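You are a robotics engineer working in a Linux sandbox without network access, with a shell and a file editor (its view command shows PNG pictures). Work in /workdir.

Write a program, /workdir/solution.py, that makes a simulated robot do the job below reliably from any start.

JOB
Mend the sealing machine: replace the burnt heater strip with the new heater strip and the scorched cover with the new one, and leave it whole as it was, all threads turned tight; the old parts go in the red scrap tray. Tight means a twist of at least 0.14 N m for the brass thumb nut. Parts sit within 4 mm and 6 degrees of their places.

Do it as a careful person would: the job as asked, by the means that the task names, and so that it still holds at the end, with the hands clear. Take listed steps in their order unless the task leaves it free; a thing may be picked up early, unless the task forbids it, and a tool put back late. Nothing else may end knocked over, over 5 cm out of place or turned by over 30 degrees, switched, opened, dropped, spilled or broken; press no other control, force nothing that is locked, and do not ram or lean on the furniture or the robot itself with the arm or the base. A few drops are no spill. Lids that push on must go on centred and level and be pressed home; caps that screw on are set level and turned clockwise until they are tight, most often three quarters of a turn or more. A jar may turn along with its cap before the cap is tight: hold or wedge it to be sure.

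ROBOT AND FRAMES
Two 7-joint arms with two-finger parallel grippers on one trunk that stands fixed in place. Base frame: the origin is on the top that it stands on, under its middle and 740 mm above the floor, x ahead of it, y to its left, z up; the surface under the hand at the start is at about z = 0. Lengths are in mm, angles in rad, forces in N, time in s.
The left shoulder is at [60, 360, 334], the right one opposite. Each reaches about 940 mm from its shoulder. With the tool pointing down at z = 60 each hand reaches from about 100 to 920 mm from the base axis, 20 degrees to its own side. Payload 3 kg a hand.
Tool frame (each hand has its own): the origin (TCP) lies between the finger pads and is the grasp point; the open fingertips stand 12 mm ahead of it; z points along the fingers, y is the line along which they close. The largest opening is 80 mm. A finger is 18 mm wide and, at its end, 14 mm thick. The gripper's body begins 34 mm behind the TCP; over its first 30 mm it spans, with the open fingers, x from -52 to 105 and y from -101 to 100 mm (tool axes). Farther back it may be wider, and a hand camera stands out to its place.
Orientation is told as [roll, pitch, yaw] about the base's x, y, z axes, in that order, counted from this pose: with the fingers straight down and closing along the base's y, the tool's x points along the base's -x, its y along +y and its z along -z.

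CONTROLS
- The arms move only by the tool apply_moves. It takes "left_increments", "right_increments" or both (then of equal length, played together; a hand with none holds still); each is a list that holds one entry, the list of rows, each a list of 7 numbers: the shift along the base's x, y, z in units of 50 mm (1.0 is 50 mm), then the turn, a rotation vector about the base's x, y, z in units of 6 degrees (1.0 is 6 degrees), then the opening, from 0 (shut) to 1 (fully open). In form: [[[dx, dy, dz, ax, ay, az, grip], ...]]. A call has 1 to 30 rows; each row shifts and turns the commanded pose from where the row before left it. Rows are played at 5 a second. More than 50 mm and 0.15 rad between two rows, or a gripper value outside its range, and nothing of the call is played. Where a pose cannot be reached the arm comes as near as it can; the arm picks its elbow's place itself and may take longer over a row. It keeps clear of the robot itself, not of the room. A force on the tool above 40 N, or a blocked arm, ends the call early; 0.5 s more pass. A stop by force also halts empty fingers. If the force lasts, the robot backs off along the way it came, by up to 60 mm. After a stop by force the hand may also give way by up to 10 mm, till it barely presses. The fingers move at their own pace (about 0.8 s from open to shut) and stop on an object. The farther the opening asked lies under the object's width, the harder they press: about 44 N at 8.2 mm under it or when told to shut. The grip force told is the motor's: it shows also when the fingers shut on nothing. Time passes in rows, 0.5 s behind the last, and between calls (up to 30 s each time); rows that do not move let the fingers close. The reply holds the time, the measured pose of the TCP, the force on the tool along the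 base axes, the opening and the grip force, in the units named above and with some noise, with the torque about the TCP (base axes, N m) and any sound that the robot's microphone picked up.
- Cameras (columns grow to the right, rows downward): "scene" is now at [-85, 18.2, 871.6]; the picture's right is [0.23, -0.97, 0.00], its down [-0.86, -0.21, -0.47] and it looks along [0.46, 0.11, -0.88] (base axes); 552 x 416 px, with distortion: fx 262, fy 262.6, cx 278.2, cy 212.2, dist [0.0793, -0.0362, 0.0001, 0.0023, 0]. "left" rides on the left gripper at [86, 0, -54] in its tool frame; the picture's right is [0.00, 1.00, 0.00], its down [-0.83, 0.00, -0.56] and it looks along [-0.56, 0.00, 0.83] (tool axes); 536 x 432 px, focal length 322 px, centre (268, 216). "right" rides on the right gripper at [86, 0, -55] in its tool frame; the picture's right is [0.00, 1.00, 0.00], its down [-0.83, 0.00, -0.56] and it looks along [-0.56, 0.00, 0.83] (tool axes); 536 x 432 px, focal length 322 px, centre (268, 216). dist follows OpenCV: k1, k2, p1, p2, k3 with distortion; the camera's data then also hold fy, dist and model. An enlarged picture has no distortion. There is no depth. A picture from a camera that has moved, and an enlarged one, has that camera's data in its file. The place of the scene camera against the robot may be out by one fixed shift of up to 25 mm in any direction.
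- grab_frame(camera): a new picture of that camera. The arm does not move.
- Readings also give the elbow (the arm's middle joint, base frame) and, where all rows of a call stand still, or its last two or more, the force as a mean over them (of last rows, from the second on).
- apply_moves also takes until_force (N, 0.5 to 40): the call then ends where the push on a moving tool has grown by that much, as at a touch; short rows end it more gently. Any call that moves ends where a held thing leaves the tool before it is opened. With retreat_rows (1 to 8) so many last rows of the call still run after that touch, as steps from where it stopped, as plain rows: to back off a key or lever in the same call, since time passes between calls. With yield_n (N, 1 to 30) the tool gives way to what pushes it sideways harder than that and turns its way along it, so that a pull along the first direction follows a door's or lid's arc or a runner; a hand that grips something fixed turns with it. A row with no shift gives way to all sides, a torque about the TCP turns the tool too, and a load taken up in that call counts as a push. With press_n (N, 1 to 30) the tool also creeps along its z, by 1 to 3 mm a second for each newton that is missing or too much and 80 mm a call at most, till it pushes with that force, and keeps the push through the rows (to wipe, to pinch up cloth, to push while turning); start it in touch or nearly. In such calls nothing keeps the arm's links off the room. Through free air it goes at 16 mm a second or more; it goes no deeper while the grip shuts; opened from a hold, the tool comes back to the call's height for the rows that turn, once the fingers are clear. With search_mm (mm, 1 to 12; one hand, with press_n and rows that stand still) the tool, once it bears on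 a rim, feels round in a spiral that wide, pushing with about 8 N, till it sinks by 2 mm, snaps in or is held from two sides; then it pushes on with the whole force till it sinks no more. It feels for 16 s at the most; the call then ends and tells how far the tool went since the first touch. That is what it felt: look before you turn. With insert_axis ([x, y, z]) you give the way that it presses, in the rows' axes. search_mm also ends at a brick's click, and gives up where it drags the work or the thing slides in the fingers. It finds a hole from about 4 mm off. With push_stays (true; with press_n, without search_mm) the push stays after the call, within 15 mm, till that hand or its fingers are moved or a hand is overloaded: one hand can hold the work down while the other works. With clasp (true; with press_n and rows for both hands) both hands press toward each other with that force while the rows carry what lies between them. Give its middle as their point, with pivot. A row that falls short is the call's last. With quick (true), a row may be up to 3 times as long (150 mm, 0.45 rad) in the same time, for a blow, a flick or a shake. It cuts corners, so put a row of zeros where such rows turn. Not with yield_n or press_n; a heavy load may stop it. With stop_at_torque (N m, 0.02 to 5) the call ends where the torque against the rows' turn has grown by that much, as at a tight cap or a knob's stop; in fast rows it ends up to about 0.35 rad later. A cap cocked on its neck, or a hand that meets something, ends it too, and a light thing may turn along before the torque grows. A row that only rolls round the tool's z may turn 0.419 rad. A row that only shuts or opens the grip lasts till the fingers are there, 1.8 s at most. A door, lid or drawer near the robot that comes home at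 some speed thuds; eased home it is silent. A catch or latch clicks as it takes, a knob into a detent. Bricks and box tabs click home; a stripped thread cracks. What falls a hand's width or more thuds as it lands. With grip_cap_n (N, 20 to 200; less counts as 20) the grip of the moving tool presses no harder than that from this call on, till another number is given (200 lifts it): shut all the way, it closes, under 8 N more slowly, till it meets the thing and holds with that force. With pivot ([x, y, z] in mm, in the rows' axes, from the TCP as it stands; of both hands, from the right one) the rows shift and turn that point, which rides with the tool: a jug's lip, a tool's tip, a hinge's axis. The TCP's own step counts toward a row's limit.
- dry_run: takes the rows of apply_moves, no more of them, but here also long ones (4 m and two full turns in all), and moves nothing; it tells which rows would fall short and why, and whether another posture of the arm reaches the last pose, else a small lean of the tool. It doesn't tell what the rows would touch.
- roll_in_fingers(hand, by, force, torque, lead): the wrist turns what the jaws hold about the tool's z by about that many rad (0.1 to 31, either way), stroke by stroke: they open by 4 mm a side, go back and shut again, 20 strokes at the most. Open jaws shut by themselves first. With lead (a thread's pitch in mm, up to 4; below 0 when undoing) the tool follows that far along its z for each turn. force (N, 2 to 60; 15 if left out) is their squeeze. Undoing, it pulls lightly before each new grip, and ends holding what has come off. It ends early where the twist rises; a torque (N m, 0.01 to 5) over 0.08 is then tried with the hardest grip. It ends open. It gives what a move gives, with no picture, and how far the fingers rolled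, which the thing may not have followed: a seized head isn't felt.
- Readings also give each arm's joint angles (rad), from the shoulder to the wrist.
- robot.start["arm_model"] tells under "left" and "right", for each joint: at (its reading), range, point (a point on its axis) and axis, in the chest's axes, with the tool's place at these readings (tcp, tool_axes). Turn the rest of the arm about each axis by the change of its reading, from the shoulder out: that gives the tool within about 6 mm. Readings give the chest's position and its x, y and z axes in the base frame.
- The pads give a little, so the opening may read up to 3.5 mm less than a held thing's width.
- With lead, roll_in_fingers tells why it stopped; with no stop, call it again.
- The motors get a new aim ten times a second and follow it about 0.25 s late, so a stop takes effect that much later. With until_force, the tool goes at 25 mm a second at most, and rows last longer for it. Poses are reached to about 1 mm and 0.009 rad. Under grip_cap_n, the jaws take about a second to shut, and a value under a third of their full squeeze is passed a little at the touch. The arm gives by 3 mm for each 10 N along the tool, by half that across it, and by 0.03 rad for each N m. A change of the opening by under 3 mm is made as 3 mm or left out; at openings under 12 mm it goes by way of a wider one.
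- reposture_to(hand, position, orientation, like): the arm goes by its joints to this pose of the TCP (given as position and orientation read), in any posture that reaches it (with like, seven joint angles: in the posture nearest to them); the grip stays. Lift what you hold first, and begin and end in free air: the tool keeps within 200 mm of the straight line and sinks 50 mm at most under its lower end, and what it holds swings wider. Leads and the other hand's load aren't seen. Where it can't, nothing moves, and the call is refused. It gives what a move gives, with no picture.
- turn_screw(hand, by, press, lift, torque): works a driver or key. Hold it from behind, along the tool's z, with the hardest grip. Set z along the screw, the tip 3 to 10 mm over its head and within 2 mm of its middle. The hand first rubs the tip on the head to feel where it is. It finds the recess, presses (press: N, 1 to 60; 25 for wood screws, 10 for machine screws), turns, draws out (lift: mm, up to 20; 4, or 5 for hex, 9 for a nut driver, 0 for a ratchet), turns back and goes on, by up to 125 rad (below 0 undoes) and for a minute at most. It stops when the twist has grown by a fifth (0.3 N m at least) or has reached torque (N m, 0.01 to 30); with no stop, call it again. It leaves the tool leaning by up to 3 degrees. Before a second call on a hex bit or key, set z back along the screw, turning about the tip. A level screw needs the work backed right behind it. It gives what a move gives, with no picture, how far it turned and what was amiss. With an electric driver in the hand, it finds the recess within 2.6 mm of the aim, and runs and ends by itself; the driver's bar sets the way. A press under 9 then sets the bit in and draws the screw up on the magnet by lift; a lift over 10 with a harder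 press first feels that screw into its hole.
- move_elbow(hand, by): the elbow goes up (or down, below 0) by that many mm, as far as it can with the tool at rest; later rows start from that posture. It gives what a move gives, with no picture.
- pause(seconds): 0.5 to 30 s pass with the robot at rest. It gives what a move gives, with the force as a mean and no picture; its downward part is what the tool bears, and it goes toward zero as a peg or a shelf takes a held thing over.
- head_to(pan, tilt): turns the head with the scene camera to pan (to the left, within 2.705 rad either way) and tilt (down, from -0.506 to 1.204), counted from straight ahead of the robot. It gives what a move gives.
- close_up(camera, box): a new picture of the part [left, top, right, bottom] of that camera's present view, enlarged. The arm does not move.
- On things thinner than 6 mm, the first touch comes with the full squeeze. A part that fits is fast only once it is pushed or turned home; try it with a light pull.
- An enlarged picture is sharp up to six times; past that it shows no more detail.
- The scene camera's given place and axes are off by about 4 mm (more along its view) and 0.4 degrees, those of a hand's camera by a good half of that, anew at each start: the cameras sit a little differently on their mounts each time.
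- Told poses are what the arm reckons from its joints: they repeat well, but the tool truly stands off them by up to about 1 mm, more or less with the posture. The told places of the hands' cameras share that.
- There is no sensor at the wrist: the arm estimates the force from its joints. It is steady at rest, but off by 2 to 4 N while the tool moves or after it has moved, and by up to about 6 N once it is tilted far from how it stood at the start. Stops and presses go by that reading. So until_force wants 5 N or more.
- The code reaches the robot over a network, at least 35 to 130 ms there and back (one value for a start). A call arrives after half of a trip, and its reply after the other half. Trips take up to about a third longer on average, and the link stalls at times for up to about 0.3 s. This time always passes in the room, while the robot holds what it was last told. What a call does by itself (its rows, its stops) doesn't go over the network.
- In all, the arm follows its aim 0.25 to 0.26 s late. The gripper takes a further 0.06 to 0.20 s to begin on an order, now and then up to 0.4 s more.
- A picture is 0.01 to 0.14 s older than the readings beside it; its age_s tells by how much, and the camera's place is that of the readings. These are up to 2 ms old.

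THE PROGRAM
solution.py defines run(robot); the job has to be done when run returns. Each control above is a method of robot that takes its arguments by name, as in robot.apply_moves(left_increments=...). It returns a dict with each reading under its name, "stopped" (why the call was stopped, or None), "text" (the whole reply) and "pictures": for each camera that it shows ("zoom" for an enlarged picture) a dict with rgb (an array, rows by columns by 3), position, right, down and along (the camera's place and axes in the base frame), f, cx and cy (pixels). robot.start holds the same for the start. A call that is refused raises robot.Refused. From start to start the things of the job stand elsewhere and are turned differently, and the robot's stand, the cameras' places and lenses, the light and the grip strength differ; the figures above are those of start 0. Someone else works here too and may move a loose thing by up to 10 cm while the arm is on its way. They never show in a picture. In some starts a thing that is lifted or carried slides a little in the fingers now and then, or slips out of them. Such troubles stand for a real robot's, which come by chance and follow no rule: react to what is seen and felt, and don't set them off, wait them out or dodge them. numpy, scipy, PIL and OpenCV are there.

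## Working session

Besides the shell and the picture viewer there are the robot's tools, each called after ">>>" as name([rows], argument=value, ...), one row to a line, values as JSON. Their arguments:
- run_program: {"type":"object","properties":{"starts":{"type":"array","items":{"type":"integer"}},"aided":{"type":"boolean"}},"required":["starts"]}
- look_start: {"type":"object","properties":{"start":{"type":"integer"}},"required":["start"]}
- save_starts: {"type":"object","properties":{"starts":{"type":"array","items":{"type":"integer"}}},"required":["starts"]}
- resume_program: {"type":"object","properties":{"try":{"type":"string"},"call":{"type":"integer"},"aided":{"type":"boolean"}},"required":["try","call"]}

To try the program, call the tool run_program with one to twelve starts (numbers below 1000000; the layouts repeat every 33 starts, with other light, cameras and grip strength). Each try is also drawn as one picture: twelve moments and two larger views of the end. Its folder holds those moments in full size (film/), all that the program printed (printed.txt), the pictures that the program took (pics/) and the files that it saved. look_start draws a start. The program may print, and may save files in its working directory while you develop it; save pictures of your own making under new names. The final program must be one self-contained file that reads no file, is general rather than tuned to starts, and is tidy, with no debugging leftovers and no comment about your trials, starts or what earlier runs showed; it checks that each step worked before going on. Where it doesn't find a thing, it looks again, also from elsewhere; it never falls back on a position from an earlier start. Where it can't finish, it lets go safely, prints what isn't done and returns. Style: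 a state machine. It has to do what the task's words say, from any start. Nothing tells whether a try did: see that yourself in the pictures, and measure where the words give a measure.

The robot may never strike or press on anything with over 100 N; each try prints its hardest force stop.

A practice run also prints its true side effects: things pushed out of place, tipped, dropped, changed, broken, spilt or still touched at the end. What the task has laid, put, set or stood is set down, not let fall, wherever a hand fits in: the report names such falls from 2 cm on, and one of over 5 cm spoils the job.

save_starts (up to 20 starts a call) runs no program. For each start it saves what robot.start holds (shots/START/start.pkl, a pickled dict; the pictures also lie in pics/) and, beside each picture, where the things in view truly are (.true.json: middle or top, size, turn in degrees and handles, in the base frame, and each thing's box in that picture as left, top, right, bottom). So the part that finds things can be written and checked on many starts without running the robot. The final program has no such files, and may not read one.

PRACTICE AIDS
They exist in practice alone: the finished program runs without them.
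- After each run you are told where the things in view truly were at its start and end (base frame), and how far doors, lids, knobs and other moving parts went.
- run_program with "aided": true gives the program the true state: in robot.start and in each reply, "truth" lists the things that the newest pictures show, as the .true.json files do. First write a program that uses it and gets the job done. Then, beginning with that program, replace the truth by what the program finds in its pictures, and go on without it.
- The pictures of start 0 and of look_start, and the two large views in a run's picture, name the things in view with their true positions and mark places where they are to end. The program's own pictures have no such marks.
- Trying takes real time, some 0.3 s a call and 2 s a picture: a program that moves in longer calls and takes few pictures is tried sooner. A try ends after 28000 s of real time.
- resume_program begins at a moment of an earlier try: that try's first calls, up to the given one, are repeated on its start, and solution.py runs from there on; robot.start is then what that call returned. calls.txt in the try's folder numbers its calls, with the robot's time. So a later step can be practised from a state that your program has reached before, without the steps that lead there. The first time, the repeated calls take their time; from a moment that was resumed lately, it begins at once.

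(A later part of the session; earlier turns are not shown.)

```bash
cd /workdir; cat src/g_job.py
```

```text
# ------------------------------------------------------------------------------------------------------------ the job

RUNNING_GRIP, STROKE_OPENING = 15.2, 29.0
TIGHT_TWIST = 0.14
ASIDE = {"left": tool_at(520, 440, 420), "right": tool_at(400, -250, 350)}
# The left arm's joints for work, and with its shoulder turned away so that the right hand gets at the left nut.
LEFT_AT_WORK = (-0.25, -0.3, 0.1, 2.17, 0.0, 1.27, -0.2)
LEFT_TUCKED_AWAY = (1.0, -0.57, -0.97, 2.14, -0.47, 1.37, 0.2)


class Job(Worker):
    """The state machine. Each state is a method that returns the next state's name."""

    def survey(self):
        for hand in (self.right, self.left):
            hand.move(raised(hand.aim, max(350 - hand.aim[2, 3], 0)), opening=FULL_OPENING)
        self.find_all(self.right, tool_at(230, 40, 355, 0, 20),
                      {WHOLE_SEALER: flat(250, 100, 0, 90), TRAY: flat(290, -180)})
        self.at[SEALER] = self.at.pop(WHOLE_SEALER)
        for part in AS_FOUND:
            self.at[part] = self.room.seat(part)
        self.tuck_left_away()
        return "frame_off"

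    def find_all(self, hand, lookout, windows):
        self.go(hand, lookout)
        if hand.mount is None:
            hand.calibrate()
        for part, window in windows.items():
            self.at[part] = window
            if self.spot(hand, part, 180, 35) is None:
                self.seek(hand, part)

    def tuck_left_away(self):
        self.go(self.left, ASIDE["left"], opening=FULL_OPENING)
        self.left.take_posture(LEFT_TUCKED_AWAY)

    def bring_left_in(self):
        if distance(self.right.aim, ASIDE["right"]) > 20:
            self.go(self.right, ASIDE["right"])
        if distance(self.left.aim, ASIDE["left"]) < 20:
            self.left.take_posture(LEFT_AT_WORK)

    def confirm(self, hand, part):
        """See that a part lies where it was just left."""
        if self.spot(hand, part) is None:
            self.seek(hand, part)

    def frame_off(self):
        hand = self.right
        if not hand.load:
            self.take(hand, FRAME, pull=32)
        self.put(hand, self.free_places)
        self.confirm(hand, FRAME)
        return "old_cover_out"

    def free_places(self):
        """Places on the table for the frame, the best first: roomy, and neither near the arm's foot nor the wall."""
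        edge = min(-TABLE_RIGHT[0], self.at[SEALER][1, 3] - TABLE_RIGHT[1])
        places = [flat(x, y, 0, yaw) for x in range(370, 551, 30) for y in range(-480, -99, 15) for yaw in (0, 90)]
        outline = skin([block(both(102), both(48), (0, 24))], 12)
        room = gaps(outline, places, [([TRAY.bulk], self.at[TRAY]), *self.room.obstacles(FRAME)])
        room = np.minimum(room, [moved(place, FRAME.bulk.corners)[:, 1].min() - edge for place in places])
        awkward = [abs(place[0, 3] - 460) / 6 + heading(place) / 6 - place[1, 3] / 30 for place in places]
        return [places[i] for i in np.argsort(awkward - np.minimum(room, 35))[:12] if room[i] > 5]

    def tray_places(self, part, rows):
        """Places along these rows of the scrap tray with room for a part and the fingers.

        Those a little above the floor come last; they are for where the hand would meet the sealer.
        """
        play, beside = 143 - part.length / 2, part.hold.opening / 2 + 14
        outline = skin([block(both(part.length / 2), both(beside), (0, 5))])
        for rise, y, x, turn in itertools.product((0, 9), rows, (0, 0.5, -0.5, 1, -1), (0, 180)):
            place = self.at[TRAY] @ flat(x * play, y, TRAY_FLOOR + rise, turn)
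            if gaps(outline, [place], self.room.things(part))[0] > 1:
                yield place

    def scrap(self, part, rows):
        hand = self.right
        if not hand.load:
            self.take(hand, part)
        self.look_at(hand, self.at[TRAY] @ flat(15), 280)
        self.confirm(hand, TRAY)
        self.put(hand, lambda: self.tray_places(part, rows))
        self.at[part] = level(self.at[part], TRAY_FLOOR)
        self.confirm(hand, part)
        inside = np.abs(moved(inv(self.at[TRAY]) @ self.at[part], part.bulk.corners)).max(0)
        if inside[0] > 152 or inside[1] > 72:
            raise Setback(f"the {part.name} is not in the tray")

    def old_cover_out(self):
        self.scrap(OLD_COVER, (25, 33, 15, -33))
        return "right_nut_off"

    def over_stud(self, nut):
        """Bring the right hand over a nut's stud. Returns the yaws between which it can roll there."""
        hand, seat = self.right, self.room.seat(nut)
        toward_left_arm = self.left.bearing(seat) + 180
        middle = toward_left_arm if nut is LEFT_NUT else heading(seat) - 20
        low, high = (tool_at(*seat[:2, 3], seat[2, 3] + above, middle) for above in (nut.hold.height, 46))
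        self.go(hand, high, then=[low], opening=None if hand.load else nut.hold.opening)
        hand.raise_elbow()
        free = [min(hand.reaches([pose @ flat(yaw=-side * yaw) for yaw in range(0, 101, 5)]) for pose in (low, high))
                for side in SIDES]
        ends = [middle + side * (5 * count - 15) for side, count in zip(SIDES, free)]
        if ends[1] - ends[0] < 30:
            raise Setback(f"there is no room to turn the {nut.name}")
        return ends

    def locate_stud(self, nut, ends, solids, travel=0.0):
        """From two sides, where the stud truly is, or the nut that may stand up to travel above its seat."""
        hand, views, close_ups = self.right, [], []
        middle, half = np.mean(ends), min(np.ptp(ends) / 2, 40)
        for yaw in (middle - half, middle + half):
            hand.move(tool_at(*hand.aim[:3, 3], yaw))
            views.append(self.look(hand))
            u, v = views[-1].pixels(moved(self.room.seat(nut), (0, 0, 9)))
            close_ups.append(self.look(hand, [int(u - 80), int(v - 64), int(u + 80), int(v + 65)]))
        sealer = self.match(views, SEALER, self.at[SEALER], held=hand.load)
        if sealer.support > 0.3:
            self.room.note(SEALER, sealer.pose)
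        fits = [fit(close_ups, solids, raised(self.room.seat(nut), rise), (2.5, 2.5, 0, 0, 0, 0),
                    loose=(0, 0, 0.7, 0, 0, 0)) for rise in np.arange(0, travel + 1, 1.25)]
        seen = max(fits, key=lambda seen: seen.support)
        if seen.support < 0.4:
            raise Setback(f"the place of the {nut.name} is not to be made out")
        return level(seen.pose, seen.pose[2, 3] if travel else self.room.seat(nut)[2, 3])

    def get_round(self, nut):
        """Bring the open fingers round a nut on its stud. Returns the degrees that they can roll there."""
        hand = self.right
        ends = self.over_stud(nut)
        self.at[nut] = self.locate_stud(nut, ends, nut.solids, THREAD_LENGTH)
        grasp = tool_at(*moved(self.at[nut], (0, 0, nut.hold.height)), np.mean(ends))
        hand.settle(raised(grasp, 22), [(0, 0, 0)], 0.3)
        if hand.feel(-22, 2.5, 8):
            raise Setback(f"the fingers do not get round the {nut.name}")
        return np.ptp(ends)

    def spin(self, nut, turns, sweep_, grip=RUNNING_GRIP):
        """Turn a nut on (or off, below 0) in strokes of sweep_ degrees about the hand's present yaw."""
        hand, seat = self.right, self.room.seat(nut)[2, 3]
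        strokes = int(np.ceil(360 * abs(turns) / sweep_))
        stroke = 360 * turns / strokes
        hand.play(hand.rolled(-stroke / 2, STROKE_OPENING))
        for _ in range(strokes):
            start, forth = hand.aim, hand.rolled(stroke, grip)
            height = self.at[nut][2, 3]
            rise = np.clip(height - THREAD_PITCH * stroke / 360, seat, seat + THREAD_LENGTH) - height
            back = [pose for pose, _ in reversed(forth)] + [start, raised(start, rise)]
            if hand.play([(start, grip), *forth, forth[-1], *((pose, STROKE_OPENING) for pose in back)]):
                raise Setback(f"the hand was stopped while turning the {nut.name}")
            self.at[nut] = raised(self.at[nut], rise)
        hand.play(hand.rolled(stroke / 2, STROKE_OPENING))

    def unscrew(self, nut):
        hand, sweep_ = self.right, self.get_round(nut)
        for turns in (6.5, 1.0, 1.0, 2.0):
            self.spin(nut, -0.5, sweep_, grip=0)
            self.spin(nut, -turns, sweep_)
            start = hand.aim
            if not self.close_on(hand, nut):
                raise Setback(f"the {nut.name} is not between the fingers")
            if not hand.feel(14, 1.0, 8):
                hand.move(raised(hand.aim, 14))
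                return
            hand.grip_nothing(STROKE_OPENING)
            hand.move(start)
            self.at[nut] = start @ hand.held
        raise Setback(f"the {nut.name} does not come off")

    def nut_off(self, nut):
        hand = self.right
        if not hand.load:
            self.unscrew(nut)
        self.put(hand, lambda: [self.at[SEALER] @ NUT_RESTS[nut]])
        self.confirm(hand, nut)

    def right_nut_off(self):
        self.nut_off(RIGHT_NUT)
        return "left_nut_off"

    def left_nut_off(self):
        self.nut_off(LEFT_NUT)
        return "old_strip_out"

    def old_strip_out(self):
        self.scrap(OLD_STRIP, (-32, -38, -24, -16, 20, 30, 38))
        return "find_spares"

    def find_spares(self):
        self.bring_left_in()
        self.find_all(self.left, tool_at(330, 460, 320, 0, 30),
                      {NEW_STRIP: flat(300, 420, RESTS), NEW_COVER: flat(300, 480, TRAY_FLOOR)})
        return "new_strip_on"

    def fit_on(self, hand, part, above, slack):
        """Carry a part to its seat on the sealer, and lower it till it bears there."""
        turn = flat(yaw=180 if hand is self.left else 0)
        for attempt in range(5):
            goal = self.room.seat(part) @ turn @ inv(hand.held)
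            self.go(hand, flat(*self.at[SEALER][:2, 1] * 25) @ raised(goal, above + 15), then=[goal])
            hand.raise_elbow()
            self.confirm(hand, SEALER)
            place = self.room.seat(part) @ turn
            if self.lower_onto(hand, place, above) < slack:
                return place
            hand.move(raised(hand.aim, above + 10), pace=4)
        raise Setback(f"the {part.name} does not go onto its seat")

    def left_puts_on(self, part, above):
        hand = self.left
        self.bring_left_in()
        if not hand.load:
            self.take(hand, part)
        place = self.fit_on(hand, part, above, 2.5)
        self.let_go(hand)
        self.at[part] = place
        self.confirm(hand, part)
        self.tuck_left_away()

    def new_strip_on(self):
        self.left_puts_on(NEW_STRIP, 23)
        return "left_nut_on"

    def nut_on(self, nut):
        hand = self.right
        if not hand.load:
            self.take(hand, nut)
        for aim_off in (0, 0, 1, -1, 2, -2):
            ends = self.over_stud(nut)
            seat = self.locate_stud(nut, ends, STUD)
            place = flat(*moved(seat, (0, 0, THREAD_LENGTH)), np.mean(ends)) @ flat(aim_off)
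            if self.lower_onto(hand, place, 13, 0.25) < 2.5:
                hand.grip_nothing(STROKE_OPENING)
                self.at[nut] = place
                hand.move(tool_at(*hand.aim[:2, 3], place[2, 3] + nut.hold.height + 0.5, np.mean(ends)))
                self.spin(nut, THREAD_LENGTH / THREAD_PITCH + 0.25, np.ptp(ends))
                hand.move(raised(hand.aim, 30), pace=10)
                return
            hand.move(raised(hand.aim, 18), pace=4)
        raise Setback(f"the {nut.name} does not go onto its stud")

    def nut_tight(self, nut):
        """Tells whether the nut is down on the strip and tight."""
        hand, sweep_ = self.right, self.get_round(nut)
        gap = self.at[nut][2, 3] - self.room.seat(nut)[2, 3]
        for _ in range(4):
            if self.bears_twist(min(sweep_, 80)):
                hand.move(raised(hand.aim, 30), pace=10)
                return gap < 1.5
            self.spin(nut, max(gap / THREAD_PITCH / 2, 0.5), sweep_)
        raise Setback(f"the {nut.name} does not get tight")

    def bears_twist(self, sweep_):
        """Turn the nut on in the hardest grip. It is tight once its corners force the fingers apart under twist.

        The stroke ends there, since past a corner the squeeze would turn it back.
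        """
        hand, middle = self.right, self.right.aim
        hand.play(hand.rolled(-sweep_ / 2, STROKE_OPENING))
        slack, widths, twist, tight = hand.twist(), [], 0.0, False
        hand.grip(0)
        while not tight and len(widths) < sweep_ // 4:
            hand.play(hand.rolled(4, 0) * 2)
            widths.append(hand.read("width"))
            if twist < TIGHT_TWIST < hand.read("torque")[2] - slack:
                twist = hand.twist() - slack
            tight = twist > TIGHT_TWIST and widths[-1] > min(widths) + 0.5
        hand.grip(STROKE_OPENING)
        hand.move(middle)
        return tight

    def left_nut_on(self):
        self.nut_on(LEFT_NUT)
        return "left_nut_tight"

    def left_nut_tight(self):
        return "right_nut_on" if self.nut_tight(LEFT_NUT) else "left_nut_tight"

    def right_nut_on(self):
        self.nut_on(RIGHT_NUT)
        return "right_nut_tight"

    def right_nut_tight(self):
        return "new_cover_on" if self.nut_tight(RIGHT_NUT) else "right_nut_tight"

    def new_cover_on(self):
        self.left_puts_on(NEW_COVER, 19)
        return "frame_on"

    def frame_on(self):
        hand = self.right
        if not hand.load:
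            self.take(hand, FRAME)
        place = self.fit_on(hand, FRAME, 20, 3.5)
        self.let_go(hand)
        self.at[FRAME] = place
        self.confirm(hand, FRAME)
        return "frame_home"

    def frame_home(self):
        hand = self.right
        rails = self.room.seat(FRAME) @ tool_at(0, 0, 20)
        hand.move(raised(rails, 25), opening=29)
        hand.settle(raised(rails, 10), [(0, 0, 0)], 0.6, 3)
        hand.feel(-14)
        hand.heard = ""
        hand.play([(hand.aim, hand.opening)] * 12, press_n=28)
        hand.move(raised(hand.aim, 70), pace=10)
        if "snap" not in hand.heard:
            raise Setback("the frame did not click home")
        return "inspect"

    def inspect(self):
        self.go(self.right, tool_at(230, 40, 355, 0, 20), opening=FULL_OPENING)
        self.confirm(self.right, SEALER)
        return "done"

    def recover(self):
        for hand in (self.left, self.right):
            if hand.load and hand.read("width") < hand.load.hold.width - 3:
                self.at[hand.load], hand.load = hand.pose @ hand.held, None

    def work(self, state="survey"):
        setbacks = Counter()
        while state != "done":
            try:
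                state = getattr(self, state)()
            except (Setback, self.left.robot.Refused) as trouble:
                print(f"{state}: {trouble}")
                setbacks[state] += 1
                if setbacks[state] > 2 or isinstance(trouble, Dropped):
                    return
                self.recover()


def run(robot):
    Job(robot).work()
```

```bash
cd /workdir; cat tools/devhook.py tools/t_spot.py tools/off.py tools/an.py tools/lg.sh tools/build.py; ls tools runs 2>/dev/null; ls; nproc; free -g
```

```text
# ---------------------------------------------------------------- dev only
import json, pickle, time, traceback, os
np.set_printoptions(suppress=True, precision=2, linewidth=250)
_log = open('log.txt', 'w'); _print = print
def L(*a): _print(*a, file=_log); _log.flush()
def print(*a): _print(*a); L('PRINT', *a)
_G = dict(t=0, calls=0, truth=[], pic=0, job=None)
def _ps(P):
    r = Rotation.from_matrix(P[:3, :3]).as_euler('xyz', degrees=True); return '(%.1f %.1f %.1f | %.1f %.1f %.2f)' % (*P[:3, 3], *r)
class _Proxy:
    def __init__(s, r): s.r = r; s.start = r.start; s.Refused = r.Refused
    def __getattr__(s, n):
        def f(**kw):
            _G['calls'] += 1
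            try: rep = getattr(s.r, n)(**kw)
            except s.r.Refused as e: L('  REFUSED', n, e); raise
            _G['t'] = rep.get('time_s', _G['t'])
            if 'truth' in rep and rep.get('pictures'): _G['truth'] = rep['truth']
            if n == 'dry_run':
                if 'every' not in rep['text']: L('  dry', rep['text'][:170].replace('\n', ' '))
            elif n not in ('grab_frame', 'close_up'):
                h = kw.get('hand') or ('left' if 'left_increments' in kw else 'right')
                o = {k: v for k, v in kw.items() if 'increments' not in k and k not in ('hand', 'position', 'orientation', 'like')}
                x = {k[:25]: v for k, v in rep.items() if k in ('heard',) or 'reach' in k}
                R = Rotation.from_euler('xyz', rep[h + '_orientation']).as_euler('ZYX', degrees=True)
                L('  #%d %.1f %s %s n%d' % (_G['calls'], _G['t'], h[0].upper(), n[:5], len(kw.get(h + '_increments', [[]])[0])), rep[h + '_position'], R.round(1), 'F', rep[h + '_contact_force'], 'Tz', rep[h + '_torque'][2], 'w', rep[h + '_width'], 'q', np.array(rep[h + '_joint angles']).round(1)[[0, 2, 6]], o or '', (rep['stopped'] or '')[:90], x or '')
            return rep
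        return f
_NAMES = {'whole sealer': 'bar sealer', 'sealer': 'bar sealer', 'scrap tray': 'red scrap tray', 'burnt strip': 'burnt heater strip', 'new strip': 'new heater strip', 'left nut': 'brass thumb nut', 'right nut': 'brass thumb nut'}
def _terr(part, pose):
    T = [t for t in _G['truth'] if t['name'] == _NAMES.get(part.name, part.name)]
    if not T: return ''
    t = min(T, key=lambda t: np.linalg.norm(np.array(t.get('centre', t.get('top'))[:2]) - pose[:2, 3]))
    if part in (SEALER, WHOLE_SEALER): P = flat(*t['centre'][:2], 0, t['yaw'] + 180) @ flat(0, 25)
    elif part is TRAY: P = flat(*t.get('centre', t.get('top'))[:2], 0, t['yaw'] + 90)
    else: P = flat(*t['centre'][:2], t['foot_top_z'][0], t['yaw'])
    return 'truth err %s %.2f tilt %s' % ((pose - P)[:3, 3].round(1), wrap(heading(pose) - heading(P), 180), t.get('tilt'))
_fit = fit
_ALL = [WHOLE_SEALER, SEALER, TRAY, FRAME, OLD_COVER, NEW_COVER, OLD_STRIP, NEW_STRIP, *NUTS]
def fit(views, solids, pose, spans=LYING, others=(), loose=None):
    r = _fit(views, solids, pose, spans, others, loose)
    part = next((p for p in _ALL if p.solids is solids), None)
    L('    fit', part.name if part else '-', 'pic', [getattr(v, 'n', -1) for v in views], 'd', _ps(inv(pose) @ r.pose), 's%.2f n%d' % (r.support, r.seen), 'sp', r.spread[:3], _terr(part, r.pose) if part else '')
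    with open('fits.pkl', 'ab') as f: pickle.dump(dict(part=part.name if part else None, pics=[getattr(v, 'n', -1) for v in views], screens=[[([s.corners for s in so], p) for so, p in v.screens] for v in views], prior=pose, pose=r.pose, spans=spans, loose=loose, support=r.support, at={p.name: q for p, q in _G['job'].at.items()}), f)
    return r
_view = Hand.view
def _v(self, box=None):
    v = _view(self, box); _G['pic'] += 1; v.n = _G['pic']
    cv2.imwrite('v%03d.png' % v.n, v.rgb[:, :, ::-1].astype(np.uint8))
    with open('views.pkl', 'ab') as f: pickle.dump(dict(n=v.n, camera=v.camera, f=v.f, cx=v.middle[0] + .5, cy=v.middle[1] + .5, white=v.white, tool=self.pose, width=self.read('width'), load=self.load and self.load.name, held=self.held, truth=_G['truth']), f)
    return v
Hand.view = _v
def _wrap(cls, name):
    g = getattr(cls, name)
    def f(self, *a, **k):
        d = ' '.join(x.name if isinstance(x, Part) else x.side if isinstance(x, Hand) else '' for x in a); t = time.process_time()
        if name in _STATES:
            L('== STATE', name, 'call', _G['calls'], 't', _G['t'])
            st = {k: ({p.name: q for p, q in v.items()} if isinstance(v, dict) else v) for k, v in vars(self).items() if k not in ('left', 'right', 'room')}
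            pickle.dump(dict(job=st, hands={h.side: dict(aim=h.aim, opening=h.opening, mount=h.mount, white=h.white, load=h.load and h.load.name, held=h.held) for h in (self.left, self.right)}, state=name, call=_G['calls']), open('state_%s_%d.pkl' % (name, _G['calls']), 'wb'))
        r = g(self, *a, **k)
        if name not in _STATES: L('  <', name, d, '->', _ps(r) if isinstance(r, np.ndarray) and r.shape == (4, 4) else np.round(r, 2) if isinstance(r, float) or name == 'over_stud' else (' '.join(str(c[:3, 3].round()) for c in r[1:]) if name == 'route' and r else r), '[%.1fs]' % (time.process_time() - t))
        return r
    setattr(cls, name, f)
_STATES = [n for n, v in vars(Job).items() if callable(v) and v.__code__.co_argcount == 1 and ('return "' in __SRC__.split('def %s(self)' % n)[1].split('\n    def ')[0])]
for _n in _STATES: _wrap(Job, _n)
for _c, _ns in ((Worker, 'spot seek close_in close_on lower_onto'), (Job, 'over_stud locate_stud bears_twist'), (Room, 'route'), (Hand, 'twist')):
    for _n in _ns.split():
        if hasattr(_c, _n): _wrap(_c, _n)
def run(robot):
    robot = _Proxy(robot); job = _G['job'] = Job(robot); state = 'survey'
    if __RESUME__:
        S = pickle.loads(__RESUME__); N = {p.name: p for p in _ALL}; state = S['state']; _G['calls'] = S['call']
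        for k, v in S['job'].items():
            if isinstance(v, dict): getattr(job, k).update({N[p]: q for p, q in v.items()})
            else: setattr(job, k, v)
        for h in (job.left, job.right): vars(h).update(S['hands'][h.side]); h.load = N.get(h.load)
    try: job.work(state)
    except Exception: print(traceback.format_exc()[-900:])
    L('END t', _G['t'], 'calls', _G['calls'], 'cpu', time.process_time()); _print('t', _G['t'])
_ch = Worker.check_hold
def _c(self, hand, view):
    b = hand.held; _ch(self, hand, view); d = inv(b) @ hand.held; a = np.degrees(Rotation.from_matrix(d[:3, :3]).magnitude())
    if np.linalg.norm(d[:3, 3]) > 2 or a > 1.5: L('HOLD', hand.load.name, 'pic', view.n, _ps(d), _terr(hand.load, hand.pose @ hand.held).replace('truth err', 'TE'))
Worker.check_hold = _c
from off import *
import time
TN={'burnt strip':'burnt heater strip','new strip':'new heater strip','left nut':'brass thumb nut','right nut':'brass thumb nut','sealer':'bar sealer','whole sealer':'bar sealer','scrap tray':'red scrap tray'}
st={}
for d in sorted(sum((glob.glob('/workdir/runs/'+a) for a in sys.argv[1:]),[])):
    r=Run(d.split('/')[-1]); out=[]; done=set()
    for f in r.F:
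        if not f['part'] or len(f['pics'])>1 or (f['pics'][0],f['part']) in done or f['spans'][1]==0: continue
        n=f['pics'][0]; done.add((n,f['part'])); part=ALL[f['part']]; v=r.view(n); T=truth(v,TN.get(part.name,part.name))
        if not T: continue
        t=min(T,key=lambda t:distance(t,f['prior'])); t=flat(*t[:2,3],f['prior'][2,3],heading(t))
        if part not in(SEALER,WHOLE_SEALER): t=flat(*t[:3,3],heading(f['prior'])+wrap(heading(t)-heading(f['prior']),180))
        if part in NUTS: t=flat(*t[:3,3],heading(f['prior']))
        w=Worker.__new__(Worker); w.room=r.room(f); w.at=w.room.at; ld=ALL.get(v.p['load'])
        b=w.match([v],part,t@flat(1.2,-1),held=ld); R=[w.match([v],part,g,held=ld) for g in candidates(v,part,t@flat(30,20),130,0 if part in NUTS else 20)]
        R=[x for x in R if x.spread[:2].max()<1.5 and not w.taken(part,x.pose)]; hit=any(distance(x.pose,t)<3 for x in R); F=[x for x in R if distance(x.pose,t)>4]
        fs=max([x.support for x in F]+[0]); st.setdefault(part.name,[]).append((b.support,fs,distance(b.pose,t),hit))
        if b.support<0.62 or b.support-fs<0.1 or distance(b.pose,t)>2: out.append('%s#%d %.2f/%.2f e%.1f%s'%(part.name,n,b.support,fs,distance(b.pose,t),'' if b.support-fs>=.1 or not F else ' at'+str((inv(t)@max(F,key=lambda x:x.support).pose)[:2,3].round())))
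    print(d.split('/')[-1],' | '.join(out)[:600])
for k,a in st.items(): a=np.array(a); print(k,len(a),'true',np.percentile(a[:,0],(0,10,50)).round(2),'false',np.percentile(a[:,1],(50,90,100)).round(2),'err',np.percentile(a[:,2],(50,100)).round(1),'search hit %.2f'%a[:,3].mean())
import os; os.environ.setdefault('PARTS','abcdef')
from dv import *
ALL={p.name:p for p in [WHOLE_SEALER,SEALER,TRAY,FRAME,OLD_COVER,NEW_COVER,OLD_STRIP,NEW_STRIP,*NUTS]}
def many(f):
    o=[]; f=open(f,'rb')
    while True:
        try: o.append(pickle.load(f))
        except EOFError: return o
class Run:
    def __init__(s,n):
        s.d=glob.glob(f'/workdir/runs/{n}')[0]; s.V={v['n']:v for v in many(s.d+'/views.pkl')}; s.F=many(s.d+'/fits.pkl')
    def view(s,n,load=True):
        p=dict(s.V[n]); p['rgb']=cv2.imread(s.d+'/v%03d.png'%n)[:,:,::-1].copy()
        v=View(p,p['camera'],[(fingers(p['width']),p['tool'])],p['white']); v.p=p; v.n=n
        if p['load'] and load: v.screens.append(([ALL[p['load']].bulk],p['tool']@p['held']))
        return v
    def fits(s,n): return [f for f in s.F if n in f['pics']]
    def room(s,f):
        r=Room(); r.at.update({ALL[k]:q for k,q in f['at'].items()}); return r
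def tpose(t):
    if t['name']=='bar sealer': return flat(*t['centre'][:2],0,t['yaw']+180)@flat(0,25)
    if t['name']=='red scrap tray': return flat(*t.get('centre',t.get('top'))[:2],0,wrap(t['yaw']+90,180))
    return flat(*t['centre'][:2],t['foot_top_z'][0],wrap(t['yaw'],180))
def truth(v,name): return [tpose(t) for t in v.p['truth'] if t['name']==name]
def marked(v,solids,pose,others=(),scale=2,crop=None):
    im=cv2.resize(v.rgb[:,:,::-1].astype(np.uint8),None,fx=scale,fy=scale,interpolation=cv2.INTER_CUBIC)
    m=visible_marks(v,solids,pose,others)
    if len(m.points):
        o,pk=nearest_edges(edge_profiles(v,pose,m,4)[0],4); px=(v.pixels(moved(pose,m.points))+.5)*scale-.5
        for (u,w),a,b in zip(px,o,pk): cv2.circle(im,(int(u*16),int(w*16)),20,(0,255,0) if abs(a)<1.2 and b>.02 else (0,255,255) if abs(a)<1.2 else (0,0,255),-1,cv2.LINE_AA,4)
        if crop: lo=np.maximum(px.min(0)-crop,0).astype(int); hi=(px.max(0)+crop).astype(int); im=im[lo[1]:hi[1],lo[0]:hi[0]]
    return im
#!/usr/bin/env python3
"""an.py 'NNN*' : what was unusual in the logs"""
import glob,re,sys
for d in sorted(glob.glob('/workdir/runs/'+sys.argv[1]),key=lambda s:int(s.split('start')[1])):
    out=[];state='';fits=[];shown=None;low=[]
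    def say(s):
        global shown
        out.append((state+': ' if shown!=state else '')+s); shown=state
    for l in open(d+'/log.txt'):
        l=l.strip()
        if l.startswith('== STATE'): state=l.split()[2]+'@'+l.split()[4]; fits=[]
        elif l.startswith('fit '):
            m=re.match(r'fit (.*) pic (\[.*?\]) d \((.*?)\) s([\d.]+) n(\d+)',l); te=re.search(r'truth err \[(.*?)\] (\S+)',l)
            fits.append((m[1],m[2],m[3],float(m[4]),[float(x) for x in te[1].split()] if te else None))
        elif l.startswith('< spot'):
            r=l.split('->')[1].split()[0]; name=' '.join(l.split('->')[0].split()[3:]); F=[f for f in fits if f[0]==name]; fits=[]
            best=max(F,key=lambda f:f[3]) if F else None
            if r=='None' or (float(r)>4 and not state.startswith(('survey','find_spares'))): say('spot %s %s pic%s s%.2f TE%s'%(name,r,best and best[1],best[3] if best else 0,best and best[4]))
            elif best and (best[3]<0.7 or (best[4] and max(map(abs,best[4][:2]))>2.2)): say('weak %s pic%s s%.2f TE%s'%(name,best[1],best[3],best[4]))
        elif l.startswith('HOLD'): say(l)
        elif l.startswith('< lower_onto'):
            if abs(float(l.split('->')[1].split()[0]))>1.6: say('lower '+l.split('->')[1].split()[0])
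        elif re.match(r'< (close_in|close_on|bears_twist).*-> False',l) or re.match(r'< route.*None',l): say(l.split('->')[0][2:].strip()+' NO')
        elif l.startswith('< over_stud'):
            a,b=map(float,re.search(r'\[(.*?)\]',l)[1].split())
            if b-a<150: say('sweep %d'%(b-a))
        elif l.startswith('PRINT') or l.startswith('REFUSED'): say('!! '+l[6:120])
        elif l.startswith('#'):
            if 'stopped in' in l and 'as much as was asked' not in l or ('reach' in l and 'move_' not in l): say(l.split()[0]+' '+re.sub(r'.*q \[.*?\]','',l).strip()[:90])
            h=re.search(r"'heard': '(.*?)'",l)
            if h and h[1] not in('snap','pop'): say(l.split()[0]+' heard '+h[1])
        elif l.startswith('END'): out.append(l[:24])
    r=[];[r.append(o) for o in out if not r or r[-1]!=o]
    print(d.split('/')[-1],' | '.join(r)[:int(sys.argv[2]) if len(sys.argv)>2 else 1500])
#!/bin/bash
# lg.sh run from to  : compact log (no plain moves)
f=$(ls -d /workdir/runs/$1)/log.txt
sed -n "/${2:-STATE survey}/,/${3:-END t}/p" $f | grep -v "^  #" | sed 's/truth err/TE/; s/ \[[0-9.]*s\]//; s/ sp \[[^]]*\]//; s/  */ /g; s/-0\.0 /0 /g; s/ 0\.0 / 0 /g' | cut -c1-150
#!/usr/bin/env python3
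"""build.py [dev [state.pkl] [extra.py]] | final"""
import glob,sys
src='\n\n'.join(open(f).read() for f in sorted(glob.glob('/workdir/src/*.py')))
if sys.argv[1]=='dev':
    res=[a for a in sys.argv[2:] if a.endswith('.pkl')]; ex=[a for a in sys.argv[2:] if a.endswith('.py')]
    src+='\n__SRC__=%r\n__RESUME__=%r\n'%(open('/workdir/src/g_job.py').read(),open(res[0],'rb').read() if res else None)+open('/workdir/tools/devhook.py').read()+''.join(open(e).read() for e in ex)
compile(src,'s','exec'); open('/workdir/solution.py','w').write(src)
runs:
002_start1
004_start0
005_start0
006_start0
007_start0
008_start0
009_start0
010_start0
011_start0
011_start1
011_start24
012_start0
013_start0
013_start24
013_start3
014_start30
015_start0
015_start14
015_start24
015_start3
016_start14
017_start0
018_start0
019_start0
020_start0
021_start0
022_start0
023_start0
024_start0
025_start0
026_start1
026_start13
026_start24
026_start3
026_start32
026_start9

tools:
an.py
build.py
bundle.py
cal.pkl
cal2.pkl
col.py
devhook.py
dv.py
e1.py
e10.py
e11.py
e12.py
e13.py
e14.py
e15.py
e16.py
e2.py
e3.py
e4.py
e5.py
e6.py
e7.py
e8.py
e9.py
edges.py
fing.py
fing2.py
geo1.py
geo2.py
geo3.py
geo4.py
layouts.py
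lg.sh
lib.py
meas.py
mk.sh
model0.py
mont.py
off.py
ortho.py
refit.py
sh.py
short.py
show.py
sub.py
t1.py
t_hold.py
t_reach.py
t_search.py
t_show.py
t_spot.py
tab.py
pics
runs
shots
solution.py
src
start0
tools
2
               total        used        free      shared  buff/cache   available
Mem:               3           0           3           0           0           3
Swap:              0           0           0
```

View /workdir/pics/m.png

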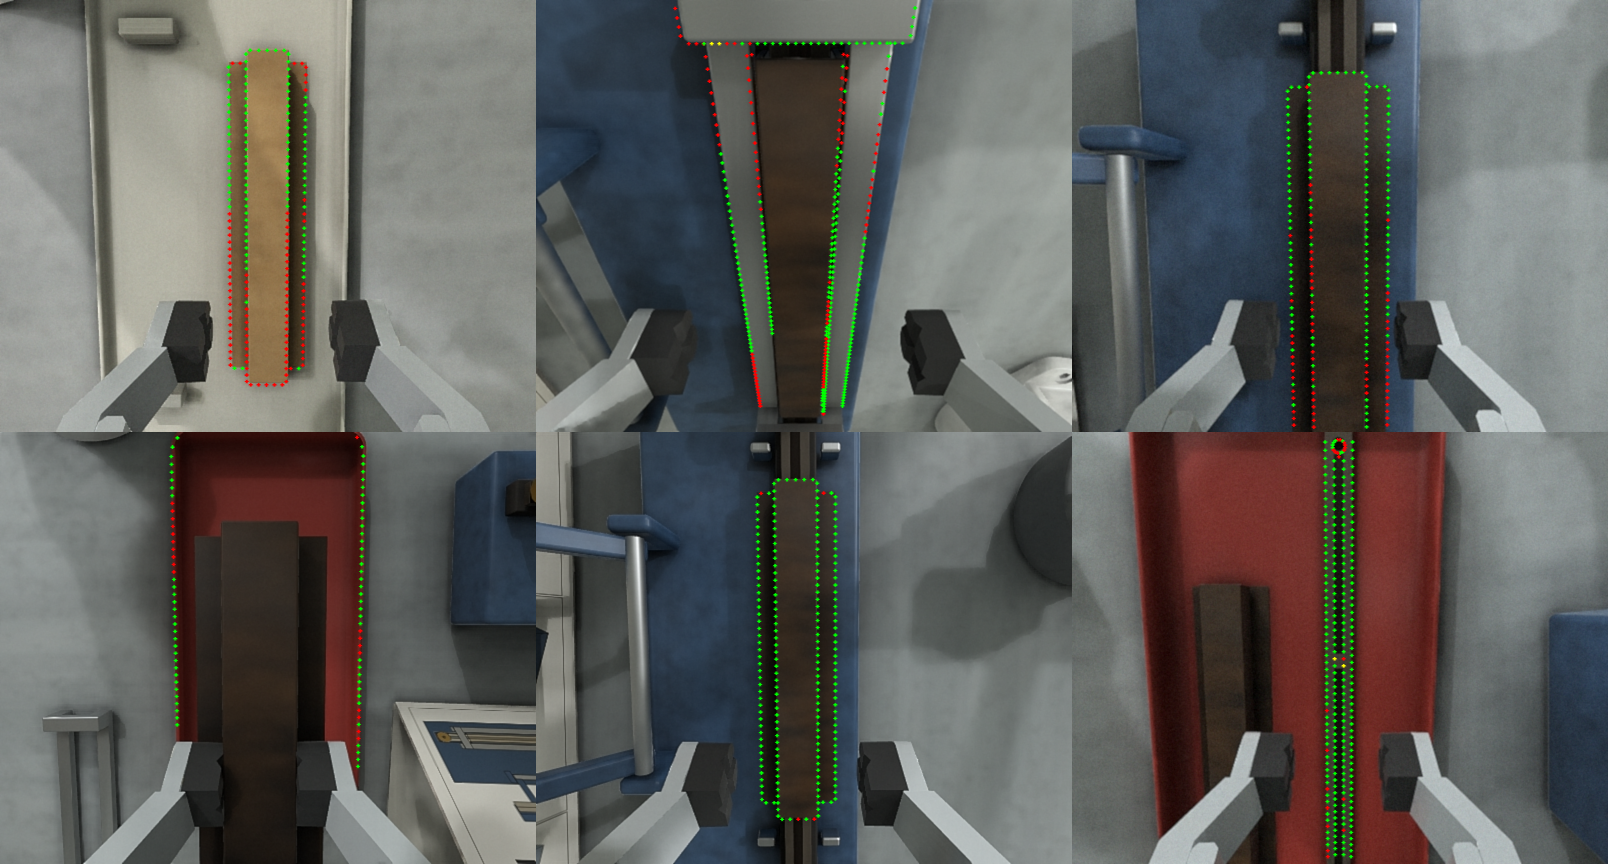

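```bash
cd /workdir/runs/026_start13; grep -n "STATE" log.txt | cut -c1-60; sed -n '/STATE nuts_on\|STATE left_nut_on/,$p' log.txt | grep -v "^    fit" | cut -c1-170 | head -70; cat printed.txt | tail -5
```

```text
1:== STATE survey call 0 t 0
26:== STATE frame_off call 10 t 12.9
84:== STATE old_cover_out call 43 t 65.3
117:== STATE right_nut_off call 66 t 101.0
170:== STATE left_nut_off call 115 t 221.2
218:== STATE old_strip_out call 159 t 339.2
253:== STATE find_spares call 184 t 376.1
276:== STATE new_strip_on call 192 t 384.9
315:== STATE left_nut_on call 221 t 438.4
420:== STATE left_nut_on call 324 t 561.8
== STATE left_nut_on call 221 t 438.4
  < route right   -> [ 400. -250.  350.] [ 349. -100.  251.] [299.  50. 152.] [299.  50. 152.] [0.0s]
  #223 442.0 R apply n14 [298.1, 49.5, 152.8] [-4.  -0.2 -0.1] F [0.4, 0.5, 0.6] Tz 0.02 w 31.0 q [0.6 0.4 1.2]   
  < spot right left nut -> 0.91 [0.0s]
  #225 443.3 R apply n3 [297.6, 49.7, 98.9] [-4.4 -0.3  0. ] F [-0.4, -0.6, 0.7] Tz -0.05 w 31.0 q [0.7 0.4 1.3]   
  < spot right left nut -> 0.59 [0.0s]
  #227 444.9 R apply n4 [298.1, 51.2, 99.3] [-4.5 -0.3 -0. ] F [-0.4, -0.3, 1.1] Tz 0.03 w 31.0 q [0.7 0.4 1.3]   
  #228 446.4 R apply n4 [298.1, 49.9, 99.5] [-4.  -0.3  0. ] F [-0.2, 0.2, 1.3] Tz 0.0 w 31.0 q [0.7 0.4 1.3]   
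  #229 449.8 R apply n14 [297.7, 50.3, 66.8] [-4.  -0.3  0. ] F [-0.1, 0.9, 0.9] Tz 0.02 w 31.0 q [0.7 0.3 1.3] {'until_force': 8}  
  < spot right left nut -> 0.16 [0.0s]
  < close_in right left nut  -> True [0.1s]
  #231 451.4 R apply n2 [297.7, 50.3, 66.9] [-4.  -0.3  0. ] F [-0.1, 0.9, 1.0] Tz 0.02 w 19.7 q [0.7 0.3 1.3]   
  < close_on right left nut -> True [0.0s]
  #232 455.4 R apply n17 [297.5, 50.1, 90.9] [-4.  -0.3  0. ] F [-1.2, 0.9, 0.4] Tz 0.03 w 19.7 q [0.7 0.3 1.3] {'until_force': 12.0}  
  #233 456.4 R apply n2 [297.4, 49.7, 100.7] [-4.  -0.3  0. ] F [-0.3, 0.3, -0.5] Tz 0.12 w 19.7 q [0.7 0.4 1.3]   
  < route right   -> [298.  50. 141.] [227. 150. 141.] [275. 264. 141.] [275. 264. 113.] [0.3s]
  #235 463.4 R apply n30 [274.9, 263.1, 113.0] [155.7  -0.4  -0.1] F [0.6, 0.9, -0.9] Tz -0.02 w 19.7 q [ 0.6  0.7 -1.1]   
  #236 464.9 R move_ n0 [275.1, 263.2, 112.9] [155.7  -0.4  -0.1] F [0.4, 1.0, -0.5] Tz -0.09 w 19.7 q [ 1.1  0.2 -1.4] {'by': 120}  {'right hand out of reach, ': 'row 1'
  < over_stud left nut -> [ 65.94 245.94] [0.3s]
  #241 467.4 R apply n7 [274.9, 263.3, 112.5] [116.2   0.1   0.1] F [-0.3, -0.3, -0.2] Tz -0.03 w 19.4 q [ 1.2  0.1 -0.7]   
  #244 470.9 R apply n13 [275.5, 264.2, 113.2] [-164.2   -0.2    0.2] F [-0.1, -0.4, -1.2] Tz -0.21 w 19.4 q [ 0.9  0.3 -2. ]   
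  < locate_stud left nut   -> (274.9 264.5 67.0 | 0.0 0.0 85.54) [0.2s]
  #247 473.7 R apply n9 [275.3, 264.6, 99.9] [155.9  -0.1   0.1] F [0.9, -0.9, 0.2] Tz 0.01 w 19.4 q [ 1.1  0.2 -1.4]   
  #248 475.1 R apply n4 [275.4, 264.3, 99.5] [155.9  -0.4  -0.2] F [0.2, -0.5, -0.3] Tz 0.0 w 19.4 q [ 1.1  0.2 -1.4]   
  #249 476.5 R apply n4 [275.2, 264.9, 101.7] [155.9  -0.4  -0.2] F [0.4, -2.3, 3.0] Tz -0.07 w 19.4 q [ 1.1  0.2 -1.4]   
  #250 477.9 R apply n4 [275.2, 264.8, 101.3] [155.9   0.    0.1] F [1.3, -3.3, 4.8] Tz -0.04 w 19.4 q [ 1.1  0.2 -1.4]   
  #251 479.4 R apply n4 [275.2, 264.1, 98.1] [156.2  -0.3  -0.2] F [3.3, -0.1, 1.1] Tz -0.18 w 19.4 q [ 1.1  0.2 -1.4]   
  #252 480.8 R apply n4 [275.0, 263.9, 99.9] [156.2  -0.3  -0.1] F [2.8, 0.1, 0.9] Tz -0.08 w 19.4 q [ 1.1  0.2 -1.4]   
  #253 483.6 R apply n29 [275.2, 264.1, 92.2] [156.3  -0.3   0. ] F [1.1, -0.1, 0.3] Tz -0.08 w 19.4 q [ 1.1  0.2 -1.4] {'until_force': 6.0} stopped in row 11 (right hand
  < lower_onto right    -> 5.3 [0.0s]
  #254 485.5 R apply n6 [274.4, 264.3, 109.8] [156.2  -0.3   0. ] F [0.4, 0.3, -1.1] Tz -0.12 w 19.4 q [ 1.1  0.2 -1.4]   
  < route right   -> [275. 264. 110.] [275. 264. 112.] [275. 264. 113.] [275. 264. 113.] [0.1s]
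  #256 487.7 R apply n6 [274.5, 264.5, 113.0] [155.7   0.    0.3] F [0.3, 0.4, -0.6] Tz -0.04 w 19.4 q [ 1.1  0.2 -1.4]   
  < over_stud left nut -> [ 66.05 246.05] [0.1s]
  #261 490.2 R apply n7 [274.6, 264.4, 112.9] [116.   -0.1   0.5] F [-0.1, 0.8, 0.2] Tz 0.01 w 19.4 q [ 1.2  0.1 -0.7]   
  #264 493.6 R apply n13 [274.8, 264.5, 112.8] [-164.5   -0.4    0.3] F [0.2, 0.1, 0.3] Tz 0.04 w 19.4 q [ 0.9  0.3 -2. ]   
  < locate_stud left nut   -> (274.2 264.1 67.0 | 0.0 0.0 85.85) [0.2s]
  #267 496.4 R apply n9 [274.2, 264.1, 99.8] [156.   -0.5   0.2] F [1.7, 0.3, 1.1] Tz -0.1 w 19.4 q [ 1.1  0.2 -1.4]   
  #268 497.9 R apply n4 [274.2, 264.2, 100.2] [156.   -0.5   0.2] F [1.0, -0.4, 0.6] Tz -0.08 w 19.4 q [ 1.1  0.2 -1.4]   
  #269 499.3 R apply n4 [274.3, 263.9, 100.1] [155.5  -0.1  -0.1] F [0.4, -0.1, 0.4] Tz -0.1 w 19.4 q [ 1.1  0.2 -1.4]   
  #270 502.4 R apply n29 [274.4, 263.9, 92.2] [155.5  -0.2  -0.1] F [0.8, 0.2, -1.4] Tz -0.02 w 19.4 q [ 1.1  0.2 -1.4] {'until_force': 6.0} stopped in row 12 (right hand
  < lower_onto right    -> 5.3 [0.0s]
  #271 504.2 R apply n6 [274.4, 263.7, 110.8] [155.5  -0.2  -0.1] F [-0.6, -0.3, -0.2] Tz -0.05 w 19.4 q [ 1.   0.2 -1.4]   
  < route right   -> [274. 264. 110.] [274. 264. 112.] [274. 264. 113.] [274. 264. 113.] [0.1s]
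  #273 506.2 R apply n6 [274.4, 263.8, 113.7] [156.    0.2   0.2] F [-0.4, -0.3, -1.0] Tz -0.07 w 19.4 q [ 1.1  0.2 -1.4]   
  < over_stud left nut -> [ 65.87 245.87] [0.1s]
  #278 508.6 R apply n7 [274.7, 263.9, 113.8] [116.3   0.    0.1] F [-0.1, -1.6, 1.0] Tz 0.0 w 19.4 q [ 1.2  0.1 -0.7]   
  #281 512.2 R apply n13 [273.9, 264.3, 113.6] [-164.2    0.1    0.2] F [-0.7, -0.5, 0.0] Tz -0.03 w 19.4 q [ 0.9  0.4 -2. ]   
  < locate_stud left nut   -> (273.7 264.3 67.0 | 0.0 0.0 85.94) [0.2s]
  #284 515.0 R apply n9 [274.0, 264.3, 99.9] [156.   -0.2   0.3] F [-1.6, -0.1, 0.8] Tz 0.03 w 19.4 q [ 1.   0.2 -1.4]   
  #285 518.2 R apply n29 [273.9, 264.1, 92.2] [156.1  -0.2   0.3] F [-1.9, -1.6, 1.2] Tz 0.04 w 19.4 q [ 1.   0.2 -1.4] {'until_force': 6.0} stopped in row 13 (right hand
  < lower_onto right    -> 5.3 [0.0s]
  #286 520.0 R apply n6 [273.8, 264.5, 110.7] [156.1  -0.2   0.2] F [-1.0, 0.2, -1.6] Tz -0.14 w 19.4 q [ 1.   0.2 -1.4]   
  < route right   -> [274. 264. 110.] [274. 264. 112.] [274. 264. 113.] [274. 264. 113.] [0.1s]
  #288 522.0 R apply n6 [273.8, 264.2, 113.5] [156.1   0.1  -0.2] F [-1.1, 0.3, -2.0] Tz -0.09 w 19.4 q [ 1.   0.2 -1.4]   
  < over_stud left nut -> [ 65.86 245.86] [0.1s]
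  #293 524.5 R apply n7 [273.7, 264.1, 113.3] [116.1  -0.1  -0. ] F [0.2, -0.6, -1.0] Tz -0.07 w 19.3 q [ 1.1  0.1 -0.7]   
  #296 528.0 R apply n13 [274.0, 264.5, 113.4] [-164.2    0.    -0.1] F [-0.3, 0.2, 1.1] Tz 0.09 w 19.3 q [ 0.9  0.4 -2. ]   
  < locate_stud left nut   -> (273.0 264.0 67.0 | 0.0 0.0 86.07) [0.2s]
  #299 530.8 R apply n9 [272.9, 263.8, 99.4] [155.8  -0.4   0. ] F [0.8, -0.1, -0.3] Tz -0.02 w 19.3 q [ 1.   0.2 -1.4]   
  #300 532.2 R apply n4 [272.9, 263.7, 100.3] [155.9  -0.4   0. ] F [-0.6, 0.6, -0.5] Tz -0.03 w 19.3 q [ 1.   0.2 -1.4]   
  #301 533.6 R apply n4 [273.9, 264.1, 100.4] [155.9  -0.4   0. ] F [-0.6, 0.1, 0.3] Tz -0.07 w 19.3 q [ 1.   0.2 -1.4]   
  #302 535.1 R apply n4 [272.7, 263.9, 99.6] [155.9   0.   -0.3] F [-0.3, -0.9, 0.6] Tz -0.05 w 19.3 q [ 1.   0.2 -1.4]   
  #303 536.5 R apply n4 [272.9, 264.0, 99.6] [155.9  -0.4   0. ] F [0.3, -1.2, -0.8] Tz -0.07 w 19.3 q [ 1.   0.2 -1.4]   
  #304 537.9 R apply n4 [273.9, 263.3, 100.0] [155.9  -0.4   0. ] F [-0.1, -0.5, 0.2] Tz 0.07 w 19.3 q [ 1.   0.2 -1.4]   
  #305 540.3 R apply n29 [273.7, 263.8, 94.6] [155.9  -0.4   0. ] F [-0.5, -0.2, 0.9] Tz 0.03 w 19.3 q [ 1.   0.2 -1.4] {'until_force': 6.0} stopped in row 9 (right hand)
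  < lower_onto right    -> 7.7 [0.0s]
  #306 542.1 R apply n6 [274.0, 263.7, 112.4] [155.8  -0.4   0. ] F [-0.6, -0.9, -0.3] Tz -0.01 w 19.3 q [ 1.   0.2 -1.4]   
  < route right   -> [274. 264. 133.] [273. 264. 133.] [273. 264. 133.] [273. 264. 113.] [0.1s]
  #308 544.6 R apply n8 [272.5, 263.2, 112.9] [155.8   0.3   0.1] F [0.3, -0.9, 0.0] Tz -0.04 w 19.3 q [ 1.   0.2 -1.4]   
left_nut_on: the left nut does not go onto its stud
left_nut_on: the left nut has left the fingers
t 666.3
```

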